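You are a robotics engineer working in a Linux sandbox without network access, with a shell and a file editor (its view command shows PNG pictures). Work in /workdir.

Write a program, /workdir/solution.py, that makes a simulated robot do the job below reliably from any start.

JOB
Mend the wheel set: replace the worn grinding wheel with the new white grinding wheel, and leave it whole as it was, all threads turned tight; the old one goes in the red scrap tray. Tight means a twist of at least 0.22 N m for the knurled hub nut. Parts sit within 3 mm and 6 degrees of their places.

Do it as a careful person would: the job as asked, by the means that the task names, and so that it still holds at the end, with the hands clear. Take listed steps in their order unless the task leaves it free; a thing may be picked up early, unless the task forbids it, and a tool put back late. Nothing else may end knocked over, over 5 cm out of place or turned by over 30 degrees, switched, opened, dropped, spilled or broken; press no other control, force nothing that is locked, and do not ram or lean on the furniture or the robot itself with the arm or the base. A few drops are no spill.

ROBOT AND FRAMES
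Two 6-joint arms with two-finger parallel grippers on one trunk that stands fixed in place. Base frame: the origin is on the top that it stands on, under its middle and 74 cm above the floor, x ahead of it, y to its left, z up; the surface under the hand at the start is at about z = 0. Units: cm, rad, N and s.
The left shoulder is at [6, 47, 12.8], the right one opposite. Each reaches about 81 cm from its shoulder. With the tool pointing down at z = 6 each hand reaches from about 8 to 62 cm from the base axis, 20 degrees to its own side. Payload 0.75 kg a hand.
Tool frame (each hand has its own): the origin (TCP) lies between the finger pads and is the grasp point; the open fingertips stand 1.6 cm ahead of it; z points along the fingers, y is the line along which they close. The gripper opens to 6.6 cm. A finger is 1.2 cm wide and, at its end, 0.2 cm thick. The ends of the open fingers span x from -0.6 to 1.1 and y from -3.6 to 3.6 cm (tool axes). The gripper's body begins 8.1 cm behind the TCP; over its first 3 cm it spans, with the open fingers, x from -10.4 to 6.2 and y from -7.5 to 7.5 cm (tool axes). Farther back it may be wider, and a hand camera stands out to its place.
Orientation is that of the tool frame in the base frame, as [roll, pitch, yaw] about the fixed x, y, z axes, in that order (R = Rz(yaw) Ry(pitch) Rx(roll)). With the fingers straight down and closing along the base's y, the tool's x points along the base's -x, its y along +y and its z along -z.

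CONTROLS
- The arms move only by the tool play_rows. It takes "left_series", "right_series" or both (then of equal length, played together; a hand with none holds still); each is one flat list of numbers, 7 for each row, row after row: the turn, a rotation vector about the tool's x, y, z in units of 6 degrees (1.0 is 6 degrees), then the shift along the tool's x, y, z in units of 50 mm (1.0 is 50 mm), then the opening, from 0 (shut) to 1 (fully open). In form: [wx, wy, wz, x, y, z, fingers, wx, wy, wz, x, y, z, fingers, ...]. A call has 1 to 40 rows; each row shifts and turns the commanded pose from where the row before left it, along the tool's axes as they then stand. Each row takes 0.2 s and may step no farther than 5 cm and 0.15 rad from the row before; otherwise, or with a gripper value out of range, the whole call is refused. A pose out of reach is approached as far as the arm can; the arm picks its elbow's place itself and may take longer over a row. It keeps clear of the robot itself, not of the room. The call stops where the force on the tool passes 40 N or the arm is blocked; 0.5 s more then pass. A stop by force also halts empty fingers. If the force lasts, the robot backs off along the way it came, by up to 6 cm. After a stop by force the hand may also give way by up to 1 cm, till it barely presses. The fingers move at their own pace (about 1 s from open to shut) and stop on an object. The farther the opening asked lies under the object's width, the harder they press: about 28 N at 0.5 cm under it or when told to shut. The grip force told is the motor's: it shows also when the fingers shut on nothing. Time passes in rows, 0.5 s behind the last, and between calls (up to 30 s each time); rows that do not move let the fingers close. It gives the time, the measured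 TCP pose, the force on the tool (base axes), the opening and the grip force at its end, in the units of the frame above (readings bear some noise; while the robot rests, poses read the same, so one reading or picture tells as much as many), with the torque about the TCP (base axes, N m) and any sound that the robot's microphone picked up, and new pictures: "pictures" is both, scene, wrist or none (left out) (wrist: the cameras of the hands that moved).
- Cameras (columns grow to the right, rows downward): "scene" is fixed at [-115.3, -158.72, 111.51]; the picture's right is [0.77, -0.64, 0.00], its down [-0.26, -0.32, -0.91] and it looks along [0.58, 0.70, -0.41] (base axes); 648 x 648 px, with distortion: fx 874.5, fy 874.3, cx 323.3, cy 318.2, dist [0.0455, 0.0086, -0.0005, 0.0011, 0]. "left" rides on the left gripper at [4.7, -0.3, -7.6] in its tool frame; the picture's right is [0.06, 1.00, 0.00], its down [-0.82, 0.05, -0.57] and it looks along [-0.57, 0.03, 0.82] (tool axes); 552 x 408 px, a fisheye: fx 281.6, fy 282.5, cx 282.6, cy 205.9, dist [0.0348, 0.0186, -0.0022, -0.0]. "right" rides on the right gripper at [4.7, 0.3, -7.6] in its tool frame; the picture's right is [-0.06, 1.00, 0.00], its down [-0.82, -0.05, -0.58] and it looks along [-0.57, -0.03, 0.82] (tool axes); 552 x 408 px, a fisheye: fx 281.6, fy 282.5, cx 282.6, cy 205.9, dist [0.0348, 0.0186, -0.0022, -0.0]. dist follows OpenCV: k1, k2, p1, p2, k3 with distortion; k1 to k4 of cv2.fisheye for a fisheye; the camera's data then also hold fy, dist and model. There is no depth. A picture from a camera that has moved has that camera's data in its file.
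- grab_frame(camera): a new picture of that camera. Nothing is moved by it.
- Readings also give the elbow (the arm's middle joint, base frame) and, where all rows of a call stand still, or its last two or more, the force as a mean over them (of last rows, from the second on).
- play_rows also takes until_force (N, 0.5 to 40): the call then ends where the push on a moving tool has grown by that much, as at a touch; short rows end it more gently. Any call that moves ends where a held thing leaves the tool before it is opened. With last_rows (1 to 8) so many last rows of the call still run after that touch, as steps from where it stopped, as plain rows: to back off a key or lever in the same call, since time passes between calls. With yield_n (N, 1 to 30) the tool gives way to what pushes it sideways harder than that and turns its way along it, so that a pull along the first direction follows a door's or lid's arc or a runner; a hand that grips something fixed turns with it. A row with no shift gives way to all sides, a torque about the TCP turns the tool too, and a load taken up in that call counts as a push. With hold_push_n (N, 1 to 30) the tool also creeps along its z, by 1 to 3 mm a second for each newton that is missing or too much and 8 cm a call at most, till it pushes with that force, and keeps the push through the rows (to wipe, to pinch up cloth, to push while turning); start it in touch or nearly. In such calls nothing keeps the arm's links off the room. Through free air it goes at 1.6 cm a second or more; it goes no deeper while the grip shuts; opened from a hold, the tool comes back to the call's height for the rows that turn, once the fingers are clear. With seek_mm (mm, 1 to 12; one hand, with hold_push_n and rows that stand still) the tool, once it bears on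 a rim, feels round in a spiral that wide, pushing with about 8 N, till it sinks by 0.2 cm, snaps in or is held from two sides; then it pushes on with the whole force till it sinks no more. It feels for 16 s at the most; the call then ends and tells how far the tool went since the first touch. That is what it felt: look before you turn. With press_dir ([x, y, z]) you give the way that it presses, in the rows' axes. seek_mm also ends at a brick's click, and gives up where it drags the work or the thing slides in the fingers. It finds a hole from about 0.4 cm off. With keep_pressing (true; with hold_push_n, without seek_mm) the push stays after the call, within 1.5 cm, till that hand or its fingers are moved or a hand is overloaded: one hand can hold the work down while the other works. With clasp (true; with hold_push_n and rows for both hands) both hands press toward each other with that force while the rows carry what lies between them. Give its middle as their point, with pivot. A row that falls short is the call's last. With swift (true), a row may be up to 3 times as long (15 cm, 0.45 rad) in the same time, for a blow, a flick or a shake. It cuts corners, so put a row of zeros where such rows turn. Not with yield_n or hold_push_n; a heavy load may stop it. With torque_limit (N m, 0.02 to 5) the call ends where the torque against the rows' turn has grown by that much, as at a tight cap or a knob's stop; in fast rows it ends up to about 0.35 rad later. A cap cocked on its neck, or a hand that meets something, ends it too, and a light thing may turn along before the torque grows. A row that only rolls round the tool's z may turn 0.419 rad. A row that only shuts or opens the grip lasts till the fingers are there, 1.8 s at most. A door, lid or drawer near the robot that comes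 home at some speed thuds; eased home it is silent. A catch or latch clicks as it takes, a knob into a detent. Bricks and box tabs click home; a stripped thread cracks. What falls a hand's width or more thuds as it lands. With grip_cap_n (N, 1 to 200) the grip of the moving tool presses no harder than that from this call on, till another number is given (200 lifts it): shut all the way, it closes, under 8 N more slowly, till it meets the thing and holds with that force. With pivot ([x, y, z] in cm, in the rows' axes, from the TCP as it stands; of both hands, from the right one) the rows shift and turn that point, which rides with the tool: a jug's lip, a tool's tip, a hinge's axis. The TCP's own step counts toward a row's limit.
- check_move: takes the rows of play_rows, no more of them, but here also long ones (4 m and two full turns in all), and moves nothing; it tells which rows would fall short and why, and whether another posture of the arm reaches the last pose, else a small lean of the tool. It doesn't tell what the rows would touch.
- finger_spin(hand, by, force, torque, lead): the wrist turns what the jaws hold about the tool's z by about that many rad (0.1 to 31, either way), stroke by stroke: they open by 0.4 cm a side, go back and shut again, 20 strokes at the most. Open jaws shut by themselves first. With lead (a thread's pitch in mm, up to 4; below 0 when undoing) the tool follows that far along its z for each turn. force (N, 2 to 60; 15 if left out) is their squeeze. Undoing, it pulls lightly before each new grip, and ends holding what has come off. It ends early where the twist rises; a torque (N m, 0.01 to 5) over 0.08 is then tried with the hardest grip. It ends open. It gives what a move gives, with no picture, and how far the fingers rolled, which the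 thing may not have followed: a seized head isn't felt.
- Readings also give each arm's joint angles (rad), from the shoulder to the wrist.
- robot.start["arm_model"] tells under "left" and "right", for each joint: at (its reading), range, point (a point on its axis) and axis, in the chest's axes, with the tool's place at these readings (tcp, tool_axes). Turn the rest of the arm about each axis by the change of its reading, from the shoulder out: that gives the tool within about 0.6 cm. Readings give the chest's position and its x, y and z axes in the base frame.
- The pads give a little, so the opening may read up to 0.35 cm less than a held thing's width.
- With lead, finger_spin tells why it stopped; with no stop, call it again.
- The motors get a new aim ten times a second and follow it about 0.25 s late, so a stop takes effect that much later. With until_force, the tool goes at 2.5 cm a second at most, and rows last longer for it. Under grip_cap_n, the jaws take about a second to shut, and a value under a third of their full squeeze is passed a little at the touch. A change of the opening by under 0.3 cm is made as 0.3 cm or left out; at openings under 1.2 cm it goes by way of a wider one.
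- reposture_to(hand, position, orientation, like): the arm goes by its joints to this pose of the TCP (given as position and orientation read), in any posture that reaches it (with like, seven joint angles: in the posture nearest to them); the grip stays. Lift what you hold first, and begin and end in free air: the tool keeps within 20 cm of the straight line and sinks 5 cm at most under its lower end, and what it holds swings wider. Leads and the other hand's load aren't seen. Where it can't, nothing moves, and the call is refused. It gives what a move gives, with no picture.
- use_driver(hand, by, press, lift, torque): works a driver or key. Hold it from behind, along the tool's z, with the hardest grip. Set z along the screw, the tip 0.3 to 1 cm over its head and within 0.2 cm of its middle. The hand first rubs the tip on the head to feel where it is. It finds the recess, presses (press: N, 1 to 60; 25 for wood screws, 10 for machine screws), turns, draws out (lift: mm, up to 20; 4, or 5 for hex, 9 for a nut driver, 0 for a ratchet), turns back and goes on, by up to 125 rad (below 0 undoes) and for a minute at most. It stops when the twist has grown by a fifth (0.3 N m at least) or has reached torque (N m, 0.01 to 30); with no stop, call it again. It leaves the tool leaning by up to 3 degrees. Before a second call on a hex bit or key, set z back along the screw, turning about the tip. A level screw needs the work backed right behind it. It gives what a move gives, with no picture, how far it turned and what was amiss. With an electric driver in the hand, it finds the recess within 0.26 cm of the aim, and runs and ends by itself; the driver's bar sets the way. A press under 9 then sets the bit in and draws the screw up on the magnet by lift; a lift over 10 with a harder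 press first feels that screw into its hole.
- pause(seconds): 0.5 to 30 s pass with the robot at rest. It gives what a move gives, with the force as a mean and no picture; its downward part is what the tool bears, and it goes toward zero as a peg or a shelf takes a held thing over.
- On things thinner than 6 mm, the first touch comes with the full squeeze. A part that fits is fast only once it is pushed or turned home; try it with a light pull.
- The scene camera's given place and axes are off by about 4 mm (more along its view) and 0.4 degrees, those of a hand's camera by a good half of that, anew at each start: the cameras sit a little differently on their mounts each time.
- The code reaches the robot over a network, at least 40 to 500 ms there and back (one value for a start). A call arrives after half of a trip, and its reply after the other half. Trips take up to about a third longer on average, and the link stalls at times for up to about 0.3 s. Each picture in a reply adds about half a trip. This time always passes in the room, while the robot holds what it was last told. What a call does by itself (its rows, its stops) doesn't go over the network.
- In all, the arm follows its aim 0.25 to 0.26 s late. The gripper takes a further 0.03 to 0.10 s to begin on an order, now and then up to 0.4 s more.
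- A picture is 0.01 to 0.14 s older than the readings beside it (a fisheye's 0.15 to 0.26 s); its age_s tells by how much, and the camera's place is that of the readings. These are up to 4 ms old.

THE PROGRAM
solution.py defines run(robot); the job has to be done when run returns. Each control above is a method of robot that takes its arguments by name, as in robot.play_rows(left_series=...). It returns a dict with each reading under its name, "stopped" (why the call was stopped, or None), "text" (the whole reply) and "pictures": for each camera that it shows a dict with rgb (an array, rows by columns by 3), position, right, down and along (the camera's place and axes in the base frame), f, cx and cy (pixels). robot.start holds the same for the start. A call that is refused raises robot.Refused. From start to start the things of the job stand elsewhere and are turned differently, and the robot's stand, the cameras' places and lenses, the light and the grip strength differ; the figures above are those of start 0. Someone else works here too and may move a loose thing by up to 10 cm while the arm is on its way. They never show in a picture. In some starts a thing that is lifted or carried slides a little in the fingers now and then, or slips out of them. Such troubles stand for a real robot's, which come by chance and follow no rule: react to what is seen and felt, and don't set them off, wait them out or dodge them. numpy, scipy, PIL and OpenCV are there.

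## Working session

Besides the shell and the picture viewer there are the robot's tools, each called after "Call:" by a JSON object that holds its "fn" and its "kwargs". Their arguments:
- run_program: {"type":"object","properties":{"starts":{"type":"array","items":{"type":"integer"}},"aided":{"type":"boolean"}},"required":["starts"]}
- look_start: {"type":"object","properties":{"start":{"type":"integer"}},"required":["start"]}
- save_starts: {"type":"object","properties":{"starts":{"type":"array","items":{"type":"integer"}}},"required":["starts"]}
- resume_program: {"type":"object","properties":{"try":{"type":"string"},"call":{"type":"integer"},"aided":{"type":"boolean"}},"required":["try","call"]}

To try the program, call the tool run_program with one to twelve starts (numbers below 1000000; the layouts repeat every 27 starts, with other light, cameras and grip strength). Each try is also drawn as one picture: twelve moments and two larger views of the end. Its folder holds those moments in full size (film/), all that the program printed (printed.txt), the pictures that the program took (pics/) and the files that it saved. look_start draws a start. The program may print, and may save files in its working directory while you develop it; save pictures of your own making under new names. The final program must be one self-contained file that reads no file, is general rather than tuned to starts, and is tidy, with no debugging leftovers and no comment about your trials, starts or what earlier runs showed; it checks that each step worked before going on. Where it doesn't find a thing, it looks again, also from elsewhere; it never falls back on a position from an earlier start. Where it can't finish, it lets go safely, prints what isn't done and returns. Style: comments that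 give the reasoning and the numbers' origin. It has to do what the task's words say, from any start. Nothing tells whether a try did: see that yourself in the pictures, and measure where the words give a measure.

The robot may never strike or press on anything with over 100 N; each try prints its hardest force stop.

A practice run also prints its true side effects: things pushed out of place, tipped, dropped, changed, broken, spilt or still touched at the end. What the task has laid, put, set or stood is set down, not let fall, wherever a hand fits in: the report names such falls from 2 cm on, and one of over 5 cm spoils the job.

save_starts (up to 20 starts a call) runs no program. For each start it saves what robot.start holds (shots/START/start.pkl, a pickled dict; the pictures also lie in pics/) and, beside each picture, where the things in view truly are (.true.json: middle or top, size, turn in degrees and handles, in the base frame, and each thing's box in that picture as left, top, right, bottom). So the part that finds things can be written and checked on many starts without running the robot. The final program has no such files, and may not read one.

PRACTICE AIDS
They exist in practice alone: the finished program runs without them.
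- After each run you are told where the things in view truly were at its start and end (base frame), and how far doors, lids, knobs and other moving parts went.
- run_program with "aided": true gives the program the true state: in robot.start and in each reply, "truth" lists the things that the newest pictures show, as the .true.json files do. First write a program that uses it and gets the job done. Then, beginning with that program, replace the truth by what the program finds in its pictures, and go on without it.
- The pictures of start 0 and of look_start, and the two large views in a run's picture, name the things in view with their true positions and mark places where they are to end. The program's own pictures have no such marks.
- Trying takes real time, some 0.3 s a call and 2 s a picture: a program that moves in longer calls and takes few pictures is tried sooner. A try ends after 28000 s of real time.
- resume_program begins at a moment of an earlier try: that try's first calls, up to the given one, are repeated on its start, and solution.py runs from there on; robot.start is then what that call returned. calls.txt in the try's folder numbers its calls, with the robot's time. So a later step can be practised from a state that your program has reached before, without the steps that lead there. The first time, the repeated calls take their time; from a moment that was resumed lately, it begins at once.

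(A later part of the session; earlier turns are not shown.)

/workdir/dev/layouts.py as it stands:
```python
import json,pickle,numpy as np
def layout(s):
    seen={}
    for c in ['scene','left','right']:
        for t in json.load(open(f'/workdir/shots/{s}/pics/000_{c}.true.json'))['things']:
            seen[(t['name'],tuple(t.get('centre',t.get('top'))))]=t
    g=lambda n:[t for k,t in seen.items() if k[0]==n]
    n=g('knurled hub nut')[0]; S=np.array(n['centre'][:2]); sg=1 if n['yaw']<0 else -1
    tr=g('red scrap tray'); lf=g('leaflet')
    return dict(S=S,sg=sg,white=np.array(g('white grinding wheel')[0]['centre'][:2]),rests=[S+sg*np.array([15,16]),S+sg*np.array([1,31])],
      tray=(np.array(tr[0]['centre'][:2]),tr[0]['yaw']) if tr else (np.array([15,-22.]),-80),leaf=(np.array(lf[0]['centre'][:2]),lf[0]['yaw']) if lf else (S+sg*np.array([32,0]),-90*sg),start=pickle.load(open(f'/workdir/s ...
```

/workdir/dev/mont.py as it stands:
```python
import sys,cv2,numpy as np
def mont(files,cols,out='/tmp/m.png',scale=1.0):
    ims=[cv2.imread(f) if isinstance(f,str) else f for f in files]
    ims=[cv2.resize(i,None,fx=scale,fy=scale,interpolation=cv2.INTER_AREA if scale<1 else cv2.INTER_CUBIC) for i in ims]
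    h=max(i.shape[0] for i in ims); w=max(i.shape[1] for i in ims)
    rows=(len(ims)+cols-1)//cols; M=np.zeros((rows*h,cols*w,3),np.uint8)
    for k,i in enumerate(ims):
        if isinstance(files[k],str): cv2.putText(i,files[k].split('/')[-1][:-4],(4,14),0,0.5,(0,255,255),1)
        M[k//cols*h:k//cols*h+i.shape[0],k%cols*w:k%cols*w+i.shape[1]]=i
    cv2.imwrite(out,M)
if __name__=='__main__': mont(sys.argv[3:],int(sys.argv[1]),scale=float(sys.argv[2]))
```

View /workdir/start0/pics/000_scene.png

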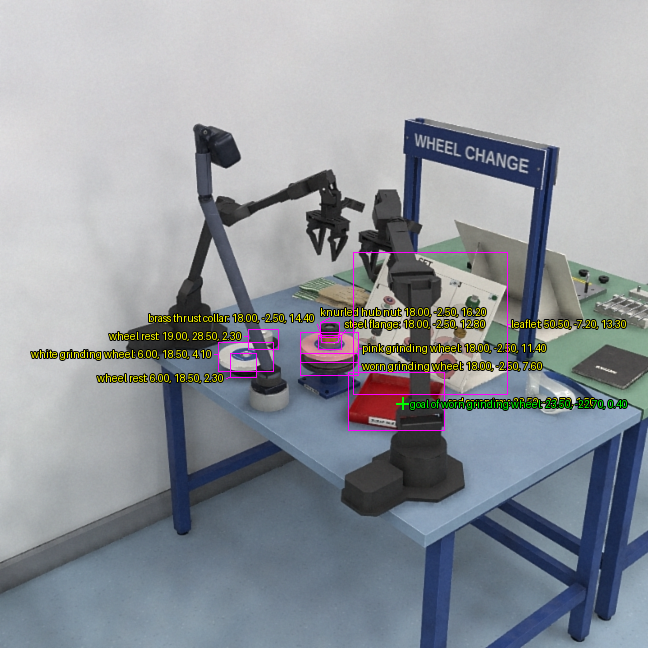

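```bash
cd /workdir; ls runs | tail -12; cat runs/025_start4/log.txt | cut -c1-190 | head -330
```

```text
019_start2
020_start2
021_start2
022_start2
023_start0
023_start3
024_start0
024_start3
025_start1
025_start4
025_start6
025_start7
#1 0s       TRUTH wheel rest [14.  33.5  2.3] -> [28.  18.5  2.3] 0
#4 5s       TRUTH wheel rest [28.  18.5  2.3] -> [ 6.4 20.6  2.3] 0
#6 7s   search pink wheel 1 [13.5   4.75 10.7   0.  ] 0.74
#23 36s REFUSED reposture_to it found no way there; nothing moved
#23 36s REFUSED reposture_to it found no way there; nothing moved
#58 90s   search leaflet 12 [39.59 -6.65 -0.    6.4 ] 0.92
#58 90s   search tray 12 [ 22.64 -25.19   0.     1.76] 0.84
#58 90s   search white wheel 12 [ 6.67 20.37  3.4   0.  ] 0.87
#58 90s   search rest 12 [28.17 18.18  0.    0.  ] 0.86
#58 90s   search rest 12 [14.17 33.08  0.    0.  ] 0.84
#58 90s   search rest 12 [10.53 27.11  0.    0.  ] 0.55
#58 90s SHIFT [ 0.34 -0.19 -0.  ] cpu 40.323751966
#58 90s saved s00
#58 90s PICK nut left bearing 90 roll 0 clear 2.1 [ 1.42  0.33  1.21 -0.02  1.63 -0.16]
#63 126s   ease left True z 17.87 lag [ 0.04 -0.04  0.02] gap 6.61 
#64 128s   ease left True z 16.97 lag [ 0.06 -0.1  -0.08] gap 6.61 
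#70 134s   roll 2.85 -> 2.84 twist 0.01 lag [0.08 0.   0.05] gap 6.19
#74 141s   roll -2.85 -> -2.83 twist 0.07 lag [0.02 0.04 0.22] gap 4.87
#76 146s   roll 2.85 -> 2.84 twist 0.02 lag [ 0.03 -0.05  0.21] gap 6.16
#82 154s   roll -2.85 -> -2.83 twist 0.08 lag [0.03 0.01 0.06] gap 4.96
#84 159s   roll 2.85 -> 2.85 twist 0.01 lag [ 0.   -0.04  0.04] gap 6.24
#87 164s   roll -2.85 -> -2.83 twist 0.02 lag [ 0.   -0.02  0.15] gap 4.87
#89 169s   roll 2.85 -> 2.84 twist 0.01 lag [-0.   -0.05  0.15] gap 6.16
#93 176s   roll -2.85 -> -2.84 twist 0.03 lag [ 0.02 -0.01  0.17] gap 4.93
#95 181s   roll 2.85 -> 2.84 twist 0.02 lag [0.03 0.   0.15] gap 6.24
#98 186s   roll -2.85 -> -2.84 twist 0.02 lag [-0.01  0.    0.13] gap 4.87
#100 191s   roll 2.85 -> 2.84 twist 0.01 lag [ 0.07 -0.    0.16] gap 6.16
#107 200s   roll -2.85 -> -2.84 twist 0.02 lag [-0.01 -0.1   0.06] gap 4.9
#109 204s   roll 0.16 -> 0.14 twist 0.03 lag [-0.05  0.    0.04] gap 6.61
#112 207s   ease left True z 18.57 lag [-0.04  0.06 -0.2 ] gap 4.87 true [ 0.   0.  17.7] tilt 0
#113 208s   ease left True z 20.12 lag [-0.01  0.01 -0.13] gap 4.87 true [ 0.  -0.1 19.2] tilt 0
#120 216s   grip [-0.08  0.02  2.07] [  0.   -0.  -57.3] nut [27.37 -3.59  6.11] err [ 0.03 -0.1  -0.09] tilt 0.2/0 true [27.0, -3.3, 7.2] slack [ 0.02 -0.01 -0.04]
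#120 216s LOWER nut [27.34 -3.69  0.  ] bearing 120 clear 2.2 [ 1.18  0.76  0.88 -0.02  1.53  0.13]
#121 216s       TRUTH knurled hub nut [27.  -3.3  7.2] -> [26.9 -3.3  2.9] 0
#123 219s       TRUTH knurled hub nut [26.9 -3.3  2.9] -> [26.9 -3.4  1. ] 0
#123 221s   ease left True z 2.27 lag [-0.03 -0.04  0.12] gap 4.87 true [13.9 -5.9  1. ] tilt 0
#127 224s   search nut 1 [27.07 -3.6   0.    0.  ] 0.94
#127 224s   refind True nut [27.27 -3.68 -0.  ] err [ 0.03 -0.09 -0.  ] tilt 0.0/0 true [26.9, -3.4, 1.0]
#127 224s saved s01
#127 224s PICK collar right bearing 150 roll 0 clear 2.5 [1.41 0.51 0.91 0.04 1.72 1.87]
#135 237s   ease right True z 16.06 lag [-0.09 -0.08  0.26] gap 6.61 
#136 238s   ease right True z 15.71 lag [-0.09 -0.1   0.21] gap 6.61 
#139 241s   ease right True z 16.96 lag [0.02 0.01 0.27] gap 4.42 true [ 0.   0.  15.8] tilt 0
#140 244s   ease right True z 19.94 lag [ 0.12  0.06 -0.31] gap 4.42 true [ 0.1  0.  18.7] tilt 0
#147 252s   grip [-0.01  0.1   1.89] [ -0.   -0.  -57.3] collar [23.33 -9.64  6.54] err [-0.01 -0.05 -0.01] tilt 0.3/0 true [23.0, -9.4, 7.3] slack [ 0.03 -0.01 -0.05]
#147 252s LOWER collar [23.34 -9.69  0.  ] bearing 90 clear 2.4 [1.12 0.26 1.72 0.04 1.17 2.63]
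#148 252s       TRUTH brass thrust collar [23.  -9.3  7.3] -> [23.  -9.4  2.4] 0
#149 253s       TRUTH brass thrust collar [23.  -9.4  2.4] -> [23.  -9.4  0.8] 0
#149 255s   ease right True z 1.93 lag [-0.04 -0.01 -0.05] gap 4.42 true [ 10.  -11.9   0.8] tilt 0
#153 259s   search collar 1 [23.28 -9.69  0.    0.  ] 0.99
#153 259s   refind True collar [23.29 -9.66 -0.  ] err [-0.05 -0.08 -0.05] tilt 0.0/0 true [23.0, -9.4, 0.8]
#153 259s saved s02
#153 259s PICK flange left bearing 180 roll 0 clear 2.5 [ 1.42  0.33  1.21 -0.02  1.63  1.41]
#157 268s   ease left True z 14.34 lag [ 0.04 -0.04  0.04] gap 6.58 
#158 268s   ease left True z 13.97 lag [ 0.05 -0.02  0.07] gap 6.58 
#160 271s   ease left True z 14.80 lag [-0.01 -0.02 -0.29] gap 5.74 true [ 0.   0.  13.7] tilt 0
#161 273s   ease left True z 17.25 lag [ 0.02 -0.05 -0.22] gap 5.74 true [ 0.   0.  16.2] tilt 0
#162 275s   ease left True z 20.08 lag [-0.   -0.04 -0.17] gap 5.74 true [ 0.  0. 19.] tilt 0
#167 280s   grip [0.01 0.04 1.87] [  0.   -0.  -57.3] flange [29.38  4.41  6.47] err [ 0.04 -0.01 -0.03] tilt 0.2/0 true [29.0, 4.6, 7.3] slack [ 0.03  0.06 -0.01]
#167 280s LOWER flange [29.34  4.31  0.  ] bearing 210 clear 2.5 [ 1.08  0.5   1.33 -0.03  1.33  1.6 ]
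#168 280s       TRUTH steel flange [29.   4.5  7.2] -> [29.   4.7  2.6] 0
#170 283s       TRUTH steel flange [29.   4.7  2.6] -> [28.9  4.5  2.3] 0
#173 286s       TRUTH steel flange [28.9  4.5  2.3] -> [28.8  4.5  1. ] 1
#173 288s   ease left True z 2.13 lag [-0.13 -0.04  0.18] gap 5.74 true [15.8  2.   1. ] tilt 1
#177 291s   search flange 1 [29.11  4.23  0.    0.  ] 0.87
#177 291s   refind True flange [29.21  4.28 -0.  ] err [-0.03 -0.13 -0.  ] tilt 0.0/0 true [28.9, 4.6, 0.8]
#177 291s saved s03
#177 291s PICK pink wheel left bearing 68 roll 180 clear 2.5 [ 0.72 -0.09  2.41  1.64  1.24  2.41]
#186 304s   ease left True z 11.45 lag [-0.14  0.06  0.01] gap 2.8 
#187 306s   ease left True z 11.34 lag [-0.1   0.07 -0.06] gap 2.8 
#190 309s   ease left True z 12.34 lag [ 0.01 -0.06  0.04] gap 1.29 true [ 0.   0.  12.5] tilt 1
#191 311s   ease left True z 14.65 lag [-0.02 -0.04 -0.  ] gap 1.29 true [ 0.   0.  14.8] tilt 1
#192 313s   ease left True z 19.21 lag [ 0.05 -0.09  0.25] gap 1.29 true [ 0.1 -0.1 19.4] tilt 2
#200 325s   search pink wheel 1 [28.67 18.58 14.44  0.  ] 0.81
#200 325s   grip [ 0.14 -0.52  5.73] [-0.14 57.29  0.62] pink wheel [28.66 18.61 14.58] err [ 0.12 -0.07  0.01] tilt 14.5/14 true [28.2, 18.7, 15.2] slack [ 0.04 -0.03  0.04]
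#200 325s   search rest 1 [28.37 18.73 -0.    0.  ] 0.91
#200 325s   refind True rest [28.4  18.21 -0.  ] err [ 0.06 -0.1  -0.  ] tilt 0.0/0 true [28.0, 18.5, 2.3]
#200 325s LOWER pink wheel [28.4  18.21  3.4 ] bearing 90 clear 2.5 [-0.03 -0.23  2.47  1.24  1.4   2.49]
#205 330s       TRUTH pink grinding wheel [28.  18.6  6.2] -> [27.9 18.6  4.7] 13
#205 332s   ease left True z 6.03 lag [-0.06  0.    0.1 ] gap 1.29 true [14.9 16.1  4.7] tilt 13
#206 332s       TRUTH pink grinding wheel [27.9 18.6  4.7] -> [27.9 18.9  4.1] 0
#210 340s   search pink wheel 1 [28.34 18.43  3.4   0.  ] 0.83
#210 340s   refind True pink wheel [28.33 18.51  3.4 ] err [ 0.09 -0.2  -0.05] tilt 0.0/0 true [27.9, 18.9, 4.1]
#210 340s saved s04
#210 340s PICK spacer right bearing 165 roll 0 clear 2.5 [1.41 0.52 0.88 0.04 1.75 1.61]
#215 349s   ease right True z 12.00 lag [-0.04 -0.03 -0.1 ] gap 6.61 
#216 350s   ease right True z 10.65 lag [-0.07 -0.04 -0.15] gap 6.61 
#220 354s   ease right True z 11.78 lag [ 0.05 -0.04 -0.2 ] gap 5.66 true [ 0.   0.  10.5] tilt 0
#221 356s   ease right True z 14.14 lag [ 0.06 -0.04 -0.17] gap 5.66 true [ 0.   0.  12.8] tilt 0
#222 359s   ease right True z 18.00 lag [ 0.02 -0.17 -0.21] gap 5.66 true [ 0.  -0.2 16.7] tilt 0
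#223 361s   ease right True z 20.79 lag [ 0.05 -0.16 -0.16] gap 5.66 true [ 0.  -0.2 19.5] tilt 0
#227 366s   grip [0.06 0.08 2.47] [ -0.    0.  -57.3] spacer [ 13.42 -11.65   6.72] err [-0.02  0.03  0.07] tilt 0.3/1 true [13.1, -11.5, 7.9] slack [-0.   -0.01 -0.09]
#227 366s LOWER spacer [ 13.34 -11.69   0.  ] bearing 105 clear 2.3 [1.36 0.1  1.92 0.04 1.13 2.6 ]
#228 366s       TRUTH green wheel spacer [ 12.9 -11.5   7.8] -> [ 13.2 -11.6   2.7] 0
#231 369s       TRUTH green wheel spacer [ 13.2 -11.6   2.7] -> [ 13.1 -11.5   1.3] 0
#231 371s   ease right True z 2.60 lag [ 0.02 -0.04  0.05] gap 5.66 true [  0.1 -14.    1.3] tilt 0
#235 375s   search spacer 1 [ 13.47 -11.7    0.     0.  ] 0.96
#235 375s   refind True spacer [ 13.39 -11.76   0.  ] err [-0.05 -0.07 -0.05] tilt 0.0/0 true [13.1, -11.5, 1.3]
#235 375s saved s05
#235 375s PICK worn wheel right bearing 240 roll 0 clear 2.0 [ 1.89 -0.12  2.45 -1.94  0.96  0.76]
#241 386s   ease right True z 7.66 lag [-0.03 -0.04 -0.05] gap 2.8 
#242 388s   ease right True z 7.54 lag [-0.06 -0.09 -0.13] gap 2.8 
#248 394s   ease right True z 8.78 lag [-0.    0.06 -0.06] gap 1.29 true [0.  0.  8.7] tilt 1
#249 396s   ease right True z 11.16 lag [ 0.03  0.06 -0.01] gap 1.29 true [ 0.   0.  11.2] tilt 1
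#250 398s   ease right True z 15.23 lag [-0.05  0.04  0.17] gap 1.29 true [-0.1  0.  15.3] tilt 2
#251 401s   ease right True z 19.16 lag [-0.15  0.11  0.2 ] gap 1.29 true [-0.2  0.1 19.3] tilt 2
#258 412s   search worn wheel 1 [ 21.54 -24.91  13.5    0.  ] 0.85
#258 412s   grip [0.   0.59 5.88] [ -0.05 -57.3    0.1 ] worn wheel [ 21.7  -25.18  13.51] err [-0.04 -0.23  0.09] tilt 28.0/28 true [21.7, -24.8, 14.0] slack [0.   0.04 0.11]
#258 412s   search tray 1 [ 22.89 -25.84  -0.    -0.01] 0.96
#258 412s   refind True tray [ 22.37 -25.19  -0.  ] err [-0.17 -0.11 -0.  ] tilt 0.0/0 true [22.2, -24.9, 1.5]
#258 412s LOWER worn wheel [ 22.37 -25.19   0.4 ] bearing 172 clear 2.5 [ 1.89 -0.23  2.22 -0.69  1.62  0.54]
#263 418s       TRUTH worn grinding wheel [ 21.8 -24.8   6.1] -> [ 21.5 -24.7   4.5] 28
#263 419s   ease right True z 7.32 lag [-0.1   0.06  0.04] gap 1.29 true [  8.5 -27.2   4.5] tilt 28
#264 419s       TRUTH worn grinding wheel [ 21.5 -24.7   4.5] -> [ 20.8 -24.6   3.1] 17
#265 423s       TRUTH worn grinding wheel [ 20.8 -24.6   3.1] -> [ 21.1 -24.8   1.1] 0
#268 430s   search worn wheel 1 [ 21.55 -24.88   0.4    0.  ] 0.83
#268 430s   refind True worn wheel [ 21.55 -24.88   0.4 ] err [ 0.11  0.11 -0.05] tilt 0.0/0 true [21.1, -24.8, 1.1]
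#268 430s saved s06
#268 430s PICK white wheel left bearing 150 roll 180 clear 2.5 [ 2.71 -0.06  2.3  -0.93  1.8   0.85]
#273 439s   search white wheel 1 [ 6.92 20.18  3.4   0.  ] 0.7
#273 439s   refind True white wheel [ 6.73 20.47  3.4 ] err [-0.01  0.06 -0.05] tilt 0.0/0 true [6.4, 20.6, 4.1]
#275 443s   ease left True z 6.08 lag [-0.12 -0.   -0.05] gap 6.55 
#276 444s   ease left True z 6.14 lag [-0.12  0.    0.  ] gap 6.55 
#278 445s       TRUTH white grinding wheel [ 6.4 20.6  4.1] -> [ 6.7 20.4  4.6] 14
#280 449s   ease left True z 7.35 lag [0.05 0.04 0.03] gap 1.29 true [-6.3 17.9  5.8] tilt 15
#281 451s   ease left True z 9.68 lag [ 0.08  0.07 -0.  ] gap 1.29 true [-6.3 17.9  8.2] tilt 15
#282 453s   ease left True z 13.64 lag [ 0.06 -0.04  0.01] gap 1.29 true [-6.2 17.8 12.2] tilt 14
#283 455s   ease left True z 16.52 lag [ 0.05 -0.07  0.13] gap 1.29 true [-6.2 17.8 15.1] tilt 14
#292 468s   search white wheel 1 [13.74  1.95 18.52  0.  ] 0.82
#292 468s   grip [-0.08 -0.51  6.47] [-0.02 57.29  0.71] white wheel [13.82  1.77 18.66] err [0.09 0.05 0.01] tilt 0.6/0 true [13.4, 1.9, 19.3] slack [ 0.07  0.05 -0.02]
#292 468s LOWER white wheel [13.34  2.31  6.9 ] bearing 135 clear 2.1 [ 2.13 -0.03  2.33 -1.61  1.3   0.72]
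#295 472s   ease left True z 16.22 lag [-0.07  0.03 -0.06] gap 1.29 true [-0.1  0.1 16.3] tilt 0
#296 474s   ease left False z 15.05 lag [-0.08 -0.01  0.52] gap 1.29 true [-0.1  0.  15.3] tilt 1
#297 476s   ease left True z 18.64 lag [-0.12 -0.12 -0.14] gap 1.29 true [-0.2 -0.1 18.7] tilt 0
#303 481s   search white wheel 1 [13.42  2.38 18.44  0.  ] 0.85
#303 481s   grip [-0.06 -0.53  6.48] [-0.11 57.29  0.55] white wheel [13.41  2.32 18.42] err [0.06 0.01 0.07] tilt 0.4/0 true [13.0, 2.5, 19.0] slack [ 0.07  0.05 -0.01]
#305 484s   ease left True z 16.29 lag [-0.06  0.06 -0.03] gap 1.29 true [-0.1  0.1 16.4] tilt 0
#306 486s   ease left False z 15.09 lag [-0.01 -0.02  0.52] gap 1.29 true [-0.1  0.  15.2] tilt 1
#307 489s   ease left True z 18.88 lag [-0.04 -0.01  0.06] gap 1.29 true [-0.1  0.  19. ] tilt 0
#309 490s   search white wheel 1 [13.18  2.37 18.41  0.  ] 0.85
#309 490s   grip [-0.08 -0.5   6.47] [ 0.01 57.29  0.56] white wheel [13.28  2.3  18.44] err [ 0.04 -0.01  0.09] tilt 0.2/0 true [12.9, 2.5, 19.0] slack [ 0.08  0.05 -0.01]
#315 496s   ease left True z 16.36 lag [ 0.03 -0.03  0.08] gap 1.29 true [ 0.1 -0.3 16.4] tilt 0
#316 498s   ease left False z 15.28 lag [-0.01 -0.01  0.75] gap 1.29 true [ 0.1 -0.2 15.5] tilt 1
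#317 501s   ease left True z 18.81 lag [-0.02 -0.16  0.03] gap 1.29 true [ 0.  -0.4 18.9] tilt 0
#321 504s   search white wheel 1 [13.51  2.19 18.38  0.  ] 0.85
#321 504s   grip [-0.04 -0.53  6.48] [-0.05 57.29  0.58] white wheel [13.48  2.14 18.34] err [ 0.04 -0.07  0.09] tilt 0.1/0 true [13.1, 2.4, 18.9] slack [0.06 0.04 0.  ]
#324 508s   ease left True z 16.17 lag [ 0.09  0.03 -0.14] gap 1.29 true [ 0.1  0.3 16.2] tilt 0
#325 510s   ease left False z 15.12 lag [-0.02 -0.06  0.55] gap 1.29 true [ 0.   0.1 15.3] tilt 1
#326 512s   ease left True z 18.63 lag [ 0.07 -0.06 -0.18] gap 1.29 true [ 0.1  0.1 18.7] tilt 0
#331 516s   search white wheel 1 [13.33  2.52 18.37  0.  ] 0.85
#331 516s   grip [-0.04 -0.57  6.5 ] [-0.19 57.29  0.45] white wheel [13.35  2.51 18.34] err [0.   0.   0.09] tilt 0.2/0 true [13.0, 2.7, 18.9] slack [0.06 0.04 0.01]
#336 522s   ease left True z 16.30 lag [ 0.09 -0.01 -0.06] gap 1.29 true [-0.2 -0.1 16.4] tilt 0
< truncated lines 179-210 >
...4 lag [-0.08 -0.05 -0.2 ] gap 6.55 
#399 610s   ease left True z 6.01 lag [-0.01 -0.03 -0.13] gap 6.55 
#404 613s       TRUTH pink grinding wheel [27.9 18.9  4.1] -> [28.  18.5  4.7] 14
#406 617s   ease left True z 7.43 lag [-0.01 -0.05  0.11] gap 1.29 true [15.  16.   5.9] tilt 15
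#407 619s   ease left True z 9.68 lag [-0.23 -0.09 -0.  ] gap 1.29 true [14.8 16.   8.1] tilt 15
#408 621s   ease left True z 13.74 lag [ 0.01 -0.1   0.12] gap 1.29 true [15.1 15.9 12.2] tilt 14
#409 623s   ease left True z 16.49 lag [ 0.06 -0.14  0.11] gap 1.29 true [15.1 15.9 15. ] tilt 15
#418 636s   search pink wheel 1 [13.24  1.77 18.44  0.  ] 0.85
#418 636s   grip [-0.14  0.61  6.46] [  0.02 -57.29   0.68] pink wheel [13.36  1.58 18.47] err [ 0.01 -0.04  0.02] tilt 0.6/1 true [13.0, 1.8, 19.1] slack [ 0.02  0.01 -0.08]
#418 636s LOWER pink wheel [13.34  2.31 10.7 ] bearing 68 clear 2.5 [ 0.72 -0.09  2.41  1.63  1.24 -0.73]
#421 640s   ease left True z 16.36 lag [ 0.03  0.07 -0.02] gap 1.29 true [ 0.1  0.1 16.4] tilt 0
#422 642s   ease left True z 14.68 lag [0.01 0.02 0.05] gap 1.29 true [ 0.   0.  14.8] tilt 0
#423 643s   ease left True z 11.39 lag [-0.02 -0.    0.05] gap 1.29 true [ 0.   0.  11.4] tilt 0
#428 650s   search pink wheel 1 [13.28  2.44 10.7   0.  ] 0.81
#428 650s   refind True pink wheel [13.35  2.35 10.7 ] err [ 0.01  0.04 -0.05] tilt 0.0/0 true [13.0, 2.5, 11.4]
#428 650s saved s09
#428 650s PICK flange right bearing 225 roll 0 clear 2.0 [1.14 0.83 0.75 0.04 1.57 0.28]
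#432 656s   search flange 1 [29.11  4.48 -0.    0.  ] 0.91
#432 656s   refind True flange [29.2   4.43 -0.  ] err [-0.04  0.02 -0.  ] tilt 0.0/0 true [28.9, 4.6, 0.8]
#434 659s   ease right True z 2.21 lag [-0.04 -0.02 -0.09] gap 6.61 
#435 660s   ease right True z 1.89 lag [-0.05  0.01 -0.01] gap 6.61 
#437 661s       TRUTH steel flange [28.8  4.5  1. ] -> [28.9  4.6  1.5] 0
#437 662s   ease right True z 2.59 lag [ 0.01 -0.04 -0.45] gap 5.68 true [15.9  2.1  1.5] tilt 0
#438 662s       TRUTH steel flange [28.9  4.6  1.5] -> [28.9  4.6  3.8] 0
#438 664s   ease right True z 4.88 lag [ 0.02 -0.03 -0.46] gap 5.68 true [15.9  2.1  3.8] tilt 0
#439 666s   ease right True z 8.09 lag [ 0.03  0.02 -0.31] gap 5.68 true [15.9  2.1  7. ] tilt 0
#446 674s   grip [0.15 0.   1.92] [  0.    0.  -57.3] flange [13.33  2.09 18.3 ] err [-0.02 -0.02 -0.  ] tilt 0.2/0 true [13.0, 2.3, 19.1] slack [ 0.03 -0.05 -0.1 ]
#446 674s LOWER flange [13.34  2.31 12.  ] bearing 225 clear 2.5 [1.41 0.51 0.91 0.04 1.72 0.56]
#449 678s   ease right True z 17.58 lag [ 0.06 -0.01 -0.19] gap 5.68 true [ 0.1  0.  16.4] tilt 0
#450 680s   ease right True z 16.24 lag [-0.   -0.02  0.21] gap 5.68 true [ 0.   0.  15.1] tilt 1
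#451 682s   ease right True z 14.34 lag [-0.01  0.    0.34] gap 5.68 true [ 0.   0.  13.2] tilt 1
#455 686s   search flange 1 [13.11  2.55 12.    0.  ] 0.95
#455 686s   refind True flange [13.29  2.38 12.  ] err [-0.05  0.07 -0.  ] tilt 0.0/0 true [13.0, 2.5, 12.8]
#455 686s saved s10
#455 686s PICK collar right bearing 90 roll 0 clear 2.0 [1.13 0.26 1.71 0.04 1.17 2.63]
#459 690s   search collar 1 [23.29 -9.67 -0.    0.  ] 0.99
#459 690s   refind True collar [23.32 -9.68 -0.  ] err [-0.02 -0.09 -0.05] tilt 0.0/0 true [23.0, -9.4, 0.8]
#464 696s   ease right True z 2.17 lag [-0.08  0.06 -0.03] gap 6.61 
#465 697s   ease right True z 1.84 lag [-0.08  0.1  -0.06] gap 6.61 
#469 700s       TRUTH brass thrust collar [23.  -9.4  0.8] -> [23.1 -9.4  1.9] 0
#469 702s   ease right True z 3.11 lag [-0.    0.08  0.06] gap 4.42 true [ 10.1 -11.9   1.9] tilt 0
#470 702s       TRUTH brass thrust collar [23.1 -9.4  1.9] -> [23.1 -9.4  4.2] 0
#470 703s   ease right True z 5.42 lag [-0.01  0.09  0.08] gap 4.42 true [ 10.1 -11.9   4.2] tilt 0
#471 705s   ease right True z 8.55 lag [0.03 0.16 0.15] gap 4.42 true [ 10.1 -11.8   7.3] tilt 0
#475 710s   grip [-0.2  -0.01  2.05] [ -0.   -0.  -57.3] collar [13.38  2.35 18.17] err [ 0.03 -0.07  0.02] tilt 0.1/0 true [13.0, 2.6, 18.9] slack [-0.05 -0.07 -0.08]
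#475 710s LOWER collar [13.34  2.31 13.6 ] bearing 105 clear 2.5 [1.41 0.51 0.91 0.04 1.72 2.66]
#481 717s   ease right True z 17.90 lag [ 0.14 -0.12  0.  ] gap 4.42 true [ 0.1  0.  16.6] tilt 1
#482 719s   ease right False z 16.69 lag [ 0.14 -0.14  0.55] gap 4.42 true [ 0.1  0.  15.4] tilt 0
#483 722s   ease right True z 20.35 lag [ 0.3  -0.06 -0.05] gap 4.42 true [ 0.3  0.  19.1] tilt 1
#488 726s   grip [-0.18  0.02  2.03] [ -0.   -0.  -57.3] collar [13.45  2.32 18.39] err [ 0.   -0.09  0.04] tilt 0.1/0 true [13.1, 2.6, 19.1] slack [-0.03 -0.06 -0.08]
#491 730s   ease right True z 17.92 lag [-0.06 -0.    0.04] gap 4.42 true [-0.1  0.1 16.6] tilt 0
#492 732s   ease right False z 16.69 lag [-0.05 -0.    0.56] gap 4.42 true [-0.1  0.1 15.4] tilt 0
#493 734s   ease right True z 20.40 lag [-0.24  0.06  0.02] gap 4.42 true [-0.3  0.1 19.1] tilt 0
#496 736s   grip [-0.18 -0.01  2.  ] [ -0.   -0.  -57.3] collar [13.39  2.31 18.6 ] err [ 0.05 -0.    0.05] tilt 0.2/0 true [13.0, 2.5, 19.3] slack [-0.05 -0.07 -0.07]
#498 740s   ease right True z 17.86 lag [ 0.12 -0.12  0.  ] gap 4.42 true [ 0.2 -0.3 16.6] tilt 0
#499 741s   ease right False z 16.69 lag [0.03 0.03 0.59] gap 4.42 true [ 0.1 -0.1 15.4] tilt 0
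#500 744s   ease right True z 20.34 lag [ 0.15  0.07 -0.01] gap 4.42 true [ 0.2 -0.1 19.1] tilt 0
#505 748s   grip [-0.17 -0.    2.01] [ -0.   -0.  -57.3] collar [13.35  2.12 18.3 ] err [ 0.01 -0.09  0.05] tilt 0.1/0 true [13.0, 2.4, 19.0] slack [-0.04 -0.07 -0.07]
#511 755s   ease right True z 17.56 lag [-0.05 -0.04 -0.3 ] gap 4.42 true [ 0.   0.2 16.3] tilt 1
#512 757s   ease right False z 16.63 lag [-0.07 -0.25  0.52] gap 4.42 true [ 0.   0.1 15.4] tilt 0
#513 760s   ease right True z 20.04 lag [-0.01 -0.06 -0.32] gap 4.42 true [ 0.   0.2 18.8] tilt 1
#516 761s   grip [-0.17  0.    2.05] [ -0.   -0.  -57.3] collar [13.43  2.54 18.29] err [ 0.09 -0.07 -0.06] tilt 0.4/1 true [13.0, 2.8, 19.1] slack [-0.04 -0.04 -0.08]
#519 766s   ease right True z 17.98 lag [ 0.01 -0.03  0.08] gap 4.42 true [-0.2 -0.1 16.7] tilt 1
#520 767s   ease right False z 16.73 lag [ 0.1  -0.    0.58] gap 4.42 true [-0.1 -0.1 15.4] tilt 0
#521 770s   ease right True z 20.44 lag [0.07 0.01 0.05] gap 4.42 true [-0.2 -0.1 19.2] tilt 1
#523 771s   grip [-0.19  0.01  2.02] [ -0.   -0.  -57.3] collar [13.2   2.15 18.45] err [ 0.06 -0.06  0.  ] tilt 0.1/1 true [12.8, 2.4, 19.2] slack [-0.04 -0.06 -0.07]
#525 774s   ease right True z 17.85 lag [ 0.08 -0.03 -0.03] gap 4.42 true [ 0.3  0.  16.5] tilt 1
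#526 776s   ease right False z 16.75 lag [-0.09 -0.03  0.63] gap 4.42 true [ 0.1  0.  15.4] tilt 0
#527 779s   ease right True z 20.27 lag [ 0.1  -0.03 -0.1 ] gap 4.42 true [ 0.3  0.  19. ] tilt 1
#533 784s   grip [-0.19  0.01  2.04] [ -0.   -0.  -57.3] collar [13.58  2.24 18.08] err [ 0.04 -0.07  0.03] tilt 0.1/1 true [13.2, 2.5, 18.8] slack [-0.03 -0.06 -0.09]
#539 791s   ease right False z 18.40 lag [0.   0.02 0.52] gap 4.42 true [-0.3  0.3 17.1] tilt 1
#540 793s   ease right True z 20.61 lag [-0.    0.06  0.22] gap 4.42 true [-0.2  0.3 19.3] tilt 1
#543 794s   grip [-0.2  -0.01  2.06] [ -0.   -0.  -57.3] collar [13.18  2.43 18.4 ] err [ 0.04 -0.08 -0.05] tilt 0.1/1 true [12.8, 2.7, 19.2] slack [-0.05 -0.06 -0.09]
#543 794s MISHAP the collar does not go down to its seat
#546 797s   grip [-0.16  0.02  2.01] [ -0.   -0.  -57.3] collar [13.43  1.99 18.16] err [ 0.09 -0.02  0.01] tilt 0.4/1 true [13.0, 2.2, 18.9] slack [-0.03 -0.05 -0.08]
#546 797s LOWER collar [13.34  2.31 13.6 ] bearing 105 clear 2.5 [1.41 0.51 0.91 0.04 1.72 2.66]
#552 804s   ease right True z 18.06 lag [-0.08  0.1   0.2 ] gap 4.42 true [-0.1  0.1 16.8] tilt 1
#553 806s   ease right False z 16.64 lag [-0.01  0.01  0.53] gap 4.42 true [-0.1  0.1 15.4] tilt 0
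#554 809s   ease right True z 20.28 lag [-0.08  0.09 -0.09] gap 4.42 true [-0.1  0.1 19. ] tilt 1
#557 811s   grip [-0.25 -0.    2.13] [ -0.   -0.  -57.3] collar [13.29  2.23 18.36] err [ 0.05 -0.08 -0.09] tilt 0.2/1 true [12.9, 2.5, 19.2] slack [-0.04 -0.06 -0.09]
#563 818s   ease right True z 17.99 lag [0.09 0.05 0.01] gap 4.42 true [ 0.   0.2 16.7] tilt 1
#564 820s   ease right False z 16.72 lag [ 0.12 -0.04  0.49] gap 4.42 true [ 0.1  0.1 15.4] tilt 1
#565 822s   ease right True z 20.45 lag [ 0.25  0.03 -0.03] gap 4.42 true [ 0.2  0.2 19.2] tilt 1
#568 824s   grip [-0.18  0.01  2.05] [ -0.   -0.  -57.3] collar [13.28  2.44 18.63] err [ 0.04 -0.08 -0.02] tilt 0.1/1 true [12.9, 2.7, 19.4] slack [-0.04 -0.05 -0.1 ]
#570 828s   ease right True z 18.05 lag [0.08 0.15 0.15] gap 4.42 true [ 0.1  0.  16.8] tilt 1
#571 830s   ease right False z 16.61 lag [0.01 0.14 0.45] gap 4.42 true [ 0.   0.  15.3] tilt 0
#572 832s   ease right True z 20.41 lag [0.04 0.09 0.01] gap 4.42 true [ 0.1 -0.1 19.1] tilt 1
#575 834s   grip [-0.18 -0.02  2.01] [ -0.   -0.  -57.3] collar [13.38  2.07 18.4 ] err [ 0.04 -0.05  0.05] tilt 0.1/1 true [13.0, 2.3, 19.1] slack [-0.05 -0.07 -0.07]
#577 837s   ease right True z 17.79 lag [-0.06 -0.08 -0.06] gap 4.42 true [ 0.   0.2 16.5] tilt 1
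#578 839s   ease right False z 16.84 lag [-0.12 -0.04  0.73] gap 4.42 true [-0.1  0.3 15.6] tilt 1
#579 842s   ease right True z 20.35 lag [-0.18  0.03 -0.01] gap 4.42 true [-0.1  0.3 19.1] tilt 1
#585 847s   grip [-0.21  0.02  2.08] [ -0.   -0.  -57.3] collar [13.39  2.4  18.1 ] err [ 0.05 -0.1  -0.05] tilt 0.7/2 true [13.0, 2.7, 18.9] slack [-0.03 -0.04 -0.08]
#590 853s   ease right True z 17.84 lag [ 0.04 -0.12 -0.09] gap 4.42 true [-0.2 -0.2 16.6] tilt 2
#591 854s   ease right False z 16.69 lag [ 0.11 -0.01  0.51] gap 4.42 true [-0.1  0.  15.4] tilt 1
#592 857s   ease right True z 20.26 lag [ 0.02 -0.11 -0.16] gap 4.42 true [-0.2 -0.2 19. ] tilt 1
#598 862s   grip [-0.19  0.01  2.03] [ -0.   -0.  -57.3] collar [12.94  2.19 17.94] err [ 0.01 -0.11 -0.01] tilt 0.7/2 true [12.6, 2.5, 18.7] slack [-0.03 -0.07 -0.09]
#601 866s   ease right True z 17.95 lag [ 0.07 -0.1   0.06] gap 4.42 true [ 0.3  0.  16.7] tilt 1
#602 868s   ease right False z 16.71 lag [-0.09 -0.01  0.57] gap 4.42 true [ 0.1  0.1 15.4] tilt 1
#603 871s   ease right True z 20.39 lag [0.01 0.02 0.01] gap 4.42 true [ 0.2  0.1 19.1] tilt 1
#605 872s   grip [-0.21  0.    2.04] [ -0.   -0.  -57.3] collar [13.51  2.26 18.26] err [ 0.07 -0.06  0.01] tilt 0.1/1 true [13.1, 2.5, 19.0] slack [-0.04 -0.06 -0.07]
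#611 879s   ease right True z 17.92 lag [-0.02 -0.01  0.03] gap 4.37 true [-0.2  0.2 16.5] tilt 1
#612 880s   ease right False z 16.79 lag [ 0.06 -0.03  0.65] gap 4.34 true [-0.1  0.2 15.4] tilt 3
#613 883s   ease right True z 20.44 lag [-0.04  0.12  0.05] gap 4.34 true [-0.2  0.3 19. ] tilt 4
#618 887s   grip [-0.51  0.02  2.46] [ -0.   -0.  -57.3] collar [13.26  2.21 18.01] err [ 0.12 -0.3  -0.24] tilt 0.2/3 true [12.8, 2.7, 19.0] slack [-0.04 -0.05 -0.08]
#618 887s MISHAP the collar does not go down to its seat
#622 891s   grip [-0.65  0.03  2.58] [ -0.   -0.  -57.3] collar [13.52  1.69 17.58] err [ 0.08 -0.42 -0.37] tilt 0.1/4 true [13.1, 2.3, 18.7] slack [-0.03 -0.07 -0.08]
#622 891s LOWER collar [13.34  2.31 13.6 ] bearing 105 clear 2.5 [1.41 0.51 0.91 0.04 1.72 2.66]
#624 894s   ease right True z 18.63 lag [-0.1   0.05  0.2 ] gap 4.34 true [-0.2  0.5 17.2] tilt 3
#625 896s   ease right False z 17.40 lag [ 0.03 -0.09  0.72] gap 4.31 true [-0.1  0.2 16. ] tilt 19
#626 899s   ease right True z 20.98 lag [-0.25  0.18  0.05] gap 4.31 true [-0.4  0.5 19.6] tilt 19
#629 900s   grip [-0.35  0.08  1.79] [ -1.22   4.73 -57.09] collar [13.31  2.6  19.09] err [ 0.13 -0.01  0.33] tilt 4.9/19 true [12.9, 2.8, 19.5] slack [-0.03 -0.03 -0.08]
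#635 908s   ease right True z 17.64 lag [-0.06  0.04  0.02] gap 4.31 true [-0.2  0.  16.3] tilt 21
#636 909s   ease right False z 17.17 lag [0.02 0.1  1.29] gap 4.31 true [-0.1  0.2 15.8] tilt 17
#637 912s   ease right True z 20.05 lag [ 0.08  0.06 -0.08] gap 4.31 true [-0.1  0.1 18.7] tilt 18
#640 914s   grip [-0.31 -0.02  1.79] [ -1.22   4.73 -57.09] collar [13.23  2.26 18.46] err [-0.01 -0.05  0.31] tilt 0.2/18 true [12.9, 2.5, 18.9] slack [-0.03 -0.05 -0.09]
#643 918s   ease right False z 18.55 lag [-0.21 -0.01  0.92] gap 4.28 true [-0.2 -0.2 17.2] tilt 14
#644 920s   ease right True z 20.09 lag [-0.18  0.01 -0.05] gap 4.28 true [-0.1 -0.2 18.7] tilt 16
#648 923s   grip [-0.35 -0.03  1.83] [ -4.39   1.35 -57.11] collar [13.46  2.05 18.32] err [-0.01 -0.11  0.36] tilt 4.6/15 true [13.1, 2.3, 18.7] slack [-0.04 -0.07 -0.08]
#651 927s   ease right True z 17.74 lag [ 0.06 -0.05  0.1 ] gap 4.28 true [ 0.1  0.3 16.4] tilt 18
#652 929s   ease right False z 17.26 lag [ 0.04 -0.13  1.37] gap 4.28 true [ 0.1  0.2 15.9] tilt 17
#653 932s   ease right True z 20.12 lag [ 0.06  0.02 -0.02] gap 4.28 true [ 0.1  0.3 18.8] tilt 18
#655 933s   grip [-0.46  0.01  2.05] [ 10.26  -1.6  -56.35] collar [13.55  2.43 18.27] err [ 0.03 -0.01  0.1 ] tilt 14.9/18 true [13.1, 2.8, 18.9] slack [-0.03 -0.08 -0.08]
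#657 936s   ease right True z 18.16 lag [ 0.02 -0.04  0.22] gap 4.28 true [-0.2 -0.1 16.7] tilt 4
#658 938s   ease right True z 16.55 lag [0.19 0.07 0.35] gap 4.28 true [ 0.   0.  15.1] tilt 3
#659 939s   ease right True z 15.90 lag [0.21 0.08 0.12] gap 4.28 true [ 0.   0.  14.5] tilt 3
#663 942s   search collar 1 [13.45  2.24 13.6   0.  ] 0.92
#663 942s   refind True collar [13.36  2.34 13.6 ] err [ 0.02  0.02 -0.05] tilt 0.0/0 true [13.0, 2.5, 14.4]
#663 942s saved s11
#663 942s PICK nut right bearing 120 roll 0 clear 2.0 [1.1  0.49 1.36 0.04 1.3  2.09]
#667 946s   search nut 1 [27.1  -3.66 -0.    0.  ] 0.94
#667 946s   refind True nut [27.27 -3.7  -0.  ] err [ 0.03 -0.11 -0.  ] tilt 0.0/0 true [26.9, -3.4, 1.0]
#669 949s   ease right True z 2.66 lag [ 0.01 -0.09 -0.04] gap 6.58 
#670 950s   ease right True z 1.93 lag [ 0.03 -0.11  0.03] gap 6.58 
#676 955s       TRUTH knurled hub nut [26.9 -3.4  1. ] -> [27.  -3.4  2. ] 0
#676 957s   ease right True z 2.79 lag [-0.03 -0.05 -0.26] gap 4.87 true [14.  -5.9  2. ] tilt 0
#677 957s       TRUTH knurled hub nut [27.  -3.4  2. ] -> [27.  -3.4  4.3] 0
#677 958s   ease right True z 5.05 lag [-0.03 -0.06 -0.29] gap 4.87 true [14.  -5.9  4.3] tilt 0
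#678 960s   ease right True z 8.15 lag [-0.05  0.   -0.25] gap 4.87 true [13.9 -5.8  6.8] tilt 3
#685 968s   grip [ 0.1  -0.01  2.18] [ -0.    0.  -57.3] nut [13.45  2.4  18.25] err [ 0.   -0.02  0.25] tilt 0.3/4 true [13.1, 2.6, 19.0] slack [-0.04 -0.07 -0.08]
#685 968s LOWER nut [13.34  2.31 15.75] bearing 120 clear 2.1 [1.41 0.51 0.91 0.04 1.72 2.4 ]
#691 975s   ease right True z 18.30 lag [ 0.04 -0.04  0.29] gap 4.87 true [ 0.   0.  16.9] tilt 4
#693 979s   roll -2.85 -> -2.84 twist 0.01 lag [0.01 0.02 0.23] gap 6.16
#701 989s   roll 2.85 -> 2.83 twist 0.04 lag [0.03 0.02 0.27] gap 4.9
#703 994s   roll -2.85 -> -2.84 twist 0.03 lag [ 0.05 -0.09  0.43] gap 6.22
#711 1004s   roll 2.85 -> 2.84 twist 0.07 lag [-0.02  0.14  0.12] gap 4.9
#713 1009s   roll -2.85 -> -2.84 twist 0.02 lag [ 0.01 -0.07  0.23] gap 6.19
#719 1018s   roll 2.85 -> 2.83 twist 0.08 lag [0.03 0.04 0.03] gap 4.87
```

```bash
cd /workdir; for r in 024_start0 024_start3; do echo == $r; grep -E "LOWER|ease .* False|MISHAP|Trouble|SCREWED|END" runs/$r/log.txt | cut -c1-170 | tail -32; done; grep -A14 "LOWER nut .*15.75" runs/024_start*/log.txt | cut -c1-190 | head -50; cat dev/t_plan.py dev/mock.py dev/off.py
```

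```text
== 024_start0
#112 214s LOWER nut [34.36 -2.53  0.  ] bearing 150 clear 2.5 [ 1.02  0.67  1.06 -0.04  1.42  1.54]
#136 248s LOWER collar [22.36 17.47  0.  ] bearing 0 clear 2.5 [ 1.07  0.05  2.   -0.04  1.13 -2.  ]
#157 279s LOWER flange [ -1.64 -12.53   0.  ] bearing 225 clear 2.5 [ 1.81  0.1   1.95 -0.04  1.09  1.02]
#189 329s LOWER pink wheel [33.47 13.44  3.4 ] bearing 105 clear 2.5 [ 0.27 -0.28  2.53  1.56  0.99 -0.51]
#211 369s LOWER spacer [  0.36 -20.53   0.  ] bearing 150 clear 2.5 [ 1.8  -0.16  2.24 -0.04  1.07  2.32]
#244 418s LOWER worn wheel [ 23.92 -22.89   0.4 ] bearing 172 clear 2.5 [ 1.85 -0.16  2.14 -0.8   1.56  0.57]
#281 485s LOWER white wheel [18.36 -2.53  6.9 ] bearing 98 clear 2.3 [ 1.16 -0.21  2.54 -0.53 -0.59 -1.13]
#286 493s   ease left False z 15.33 lag [ 0.03 -0.01  0.66] gap 1.28
#296 506s   ease left False z 15.24 lag [-0.07 -0.05  0.57] gap 1.28
#309 522s   ease left False z 15.41 lag [-0.05 -0.1   0.76] gap 1.28
#322 538s   ease left False z 15.43 lag [-0.1  -0.09  0.8 ] gap 1.28
#361 596s LOWER spacer [18.36 -2.53  8.2 ] bearing 150 clear 2.5 [ 1.32  0.37  1.13 -0.04  1.64  1.84]
#366 603s   ease right False z 17.06 lag [-0.01  0.01  0.52] gap 5.72
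#381 623s END cpu 60.045326706 wall 447.42831230163574
== 024_start3
#102 211s LOWER nut [ 2.12 14.44  0.  ] bearing 345 clear 2.5 [ 1.7   0.01  2.05 -0.02  1.06 -1.73]
#130 251s LOWER collar [ 12.12 -13.56   0.  ] bearing 225 clear 2.0 [1.38 0.05 2.   0.01 1.1  0.56]
#153 286s LOWER flange [-5.88 12.44  0.  ] bearing 330 clear 2.3 [ 1.91  0.12  1.91 -0.02  1.09 -1.78]
#183 335s LOWER pink wheel [ 11.15 -28.46   3.4 ] bearing 322 clear 2.5 [ 0.02 -0.03  2.26  0.68  1.96  2.1 ]
#207 377s LOWER spacer [ 4.12 22.44  0.  ] bearing 15 clear 2.5 [ 1.66 -0.26  2.32 -0.02  1.06 -1.25]
#238 426s LOWER worn wheel [20.63 22.1   0.4 ] bearing 30 clear 2.5 [ 0.33  0.14  1.78  0.59  1.8  -0.77]
#270 478s   ease left False z 16.89 lag [-0.01 -0.03  0.5 ] gap 1.29
#274 492s END cpu 53.969990527 wall 340.10532808303833
exec(open('/workdir/dev/off.py').read()); exec(open('/workdir/dev/mock.py').read())
for s in map(int,sys.argv[1:]):
    t=time.time(); r=Mock(s); b=Bench(r); b.room.things+=r.things; pl=Planner(b.room); room=b.room; hub=room.named('hub')[0]
    for a in b.arms: a.q=a.goal=a.home.copy()
    res=[(pl.rehearse(x),x) for x in room.named('rest')[1:]]
    (least,swept),rest=max(res,key=lambda e:e[0][0]); out='%2d rests %s'%(s,np.array([e[0][0] for e in res]))
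    if least>0:
        keep=np.vstack([swept,np.r_[rest.p+2*UP,7.8]]); out+=' |'
        g=lambda n:room.named(n)[0]
        for n,on in [('nut',None),('collar',None),('flange',None),('pink wheel',rest),('spacer',None),('worn wheel',g('tray'))]+[(n,hub) for n in('white wheel','spacer','pink wheel','flange','collar','nut')]:
            part=g(n); w=None
            place=place_on(part,on) if on else pl.parking(part,keep); k=0 if on else len(pl.spots(part,keep))
            if place is not None: w=pl.plan(part,on,place)
            if not w: out+=' FAIL '+n; break
            out+=' %s:%s%.1f/%.1f'%(n[:2],w[0].arm.side[0],w[0].clearance,w[1].clearance)+('(%d,%d)'%(np.degrees(w[0].bearing),np.degrees(w[1].bearing)) if part.is_wheel else '' if on else '[%d:%d,%d]'%(k,*place[:2]))
            part.p,part.on=place,on
    print(out,'%.0fs'%(time.time()-t),flush=True)
class Mock:
    """kinematics only; pictures are ray-cast from true things"""
    class Refused(Exception): pass
    def __init__(s,n):
        s.L=layout(n); s.start=s.L['start']; s.ch={k:Chain(k,s.start) for k in('left','right')}
        s.q={k:np.delete(s.start[k+'_joint angles'],2) for k in s.ch}; s.gap={k:6.6 for k in s.ch}; s.n=0; s.t=0
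        s.cam={}
        for k in s.ch:
            p,R=s.ch[k].pose(s.q[k]); pic=s.start['pictures'][k]; s.cam[k]=(R.T@(pic['position']-p),R.T@camera_axes(pic))
        s.things=true_things(s.L)
    def reply(s):
        d=dict(stopped=None,text='',time_s=s.t); s.n+=1
        for k in s.ch:
            p,R=s.ch[k].pose(s.q[k]); d.update({k+'_joint angles':np.insert(s.q[k],2,0),k+'_position':p,k+'_orientation':Rotation.from_matrix(R).as_euler('xyz'),k+'_grip_width':s.gap[k],k+'_moment':[0,0,0]})
        return d
    def reposture_to(s,hand,position,orientation,like):
        q=np.delete(like,2); s.t+=1.3+np.abs(q-s.q[hand]).max()*.7; s.q[hand]=q; return s.reply()
    def play_rows(s,**kw): s.t+=1.3; return s.reply()
    def grab_frame(s,camera):
        d=s.reply(); pic=dict(s.start['pictures'][camera]); p,R=s.ch[camera].pose(s.q[camera]); eye=p+R@s.cam[camera][0]; C=R@s.cam[camera][1]
        v,u=np.mgrid[0:408:2,0:552:2]+.5; x,y=(u-pic['cx'])/pic['f'],(v-pic['cy'])/pic['fy']; r=np.hypot(x,y); A=np.linspace(0,1.6,80); a=np.interp(r,A*np.polyval(np.r_[pic['dist'][::-1],1],A*A),A)
        rays=np.stack([x/r*np.sin(a),y/r*np.sin(a),np.cos(a)],-1)@C.T
        im=cast_rays(s.things,eye,rays.reshape(-1,3))[1].reshape(204,276,3)
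        pic['rgb']=cv2.resize(im.astype(np.uint8),(552,408)); d['pictures']={camera:pic}; return d
def true_things(L):
    T=wheel_set(np.r_[L['S'],0]); r=Thing('rest',np.r_[L['white'],0]); T+=[r,Thing('white wheel',np.r_[L['white'],3.4],on=r)]+[Thing('rest',np.r_[c,0]) for c in L['rests']]
    y=np.radians(L['leaf'][1]+90); lf=Thing('leaflet',np.r_[L['leaf'][0],0]-9.65*heading(y),about(2,y)@about(1,.54))
    return T+[Thing('tray',np.r_[L['tray'][0],0],about(2,np.radians(L['tray'][1]))),lf]
import sys,pickle,json,glob,time; sys.path.insert(0,'/workdir/dev')
for f in sorted(glob.glob('/workdir/src/*.py')): exec(compile(open(f).read(),f,'exec'))
from layouts import layout
from mont import mont
np.set_printoptions(precision=2,suppress=True,linewidth=200)
class Still:
    def __init__(s,start): s.start=start
```

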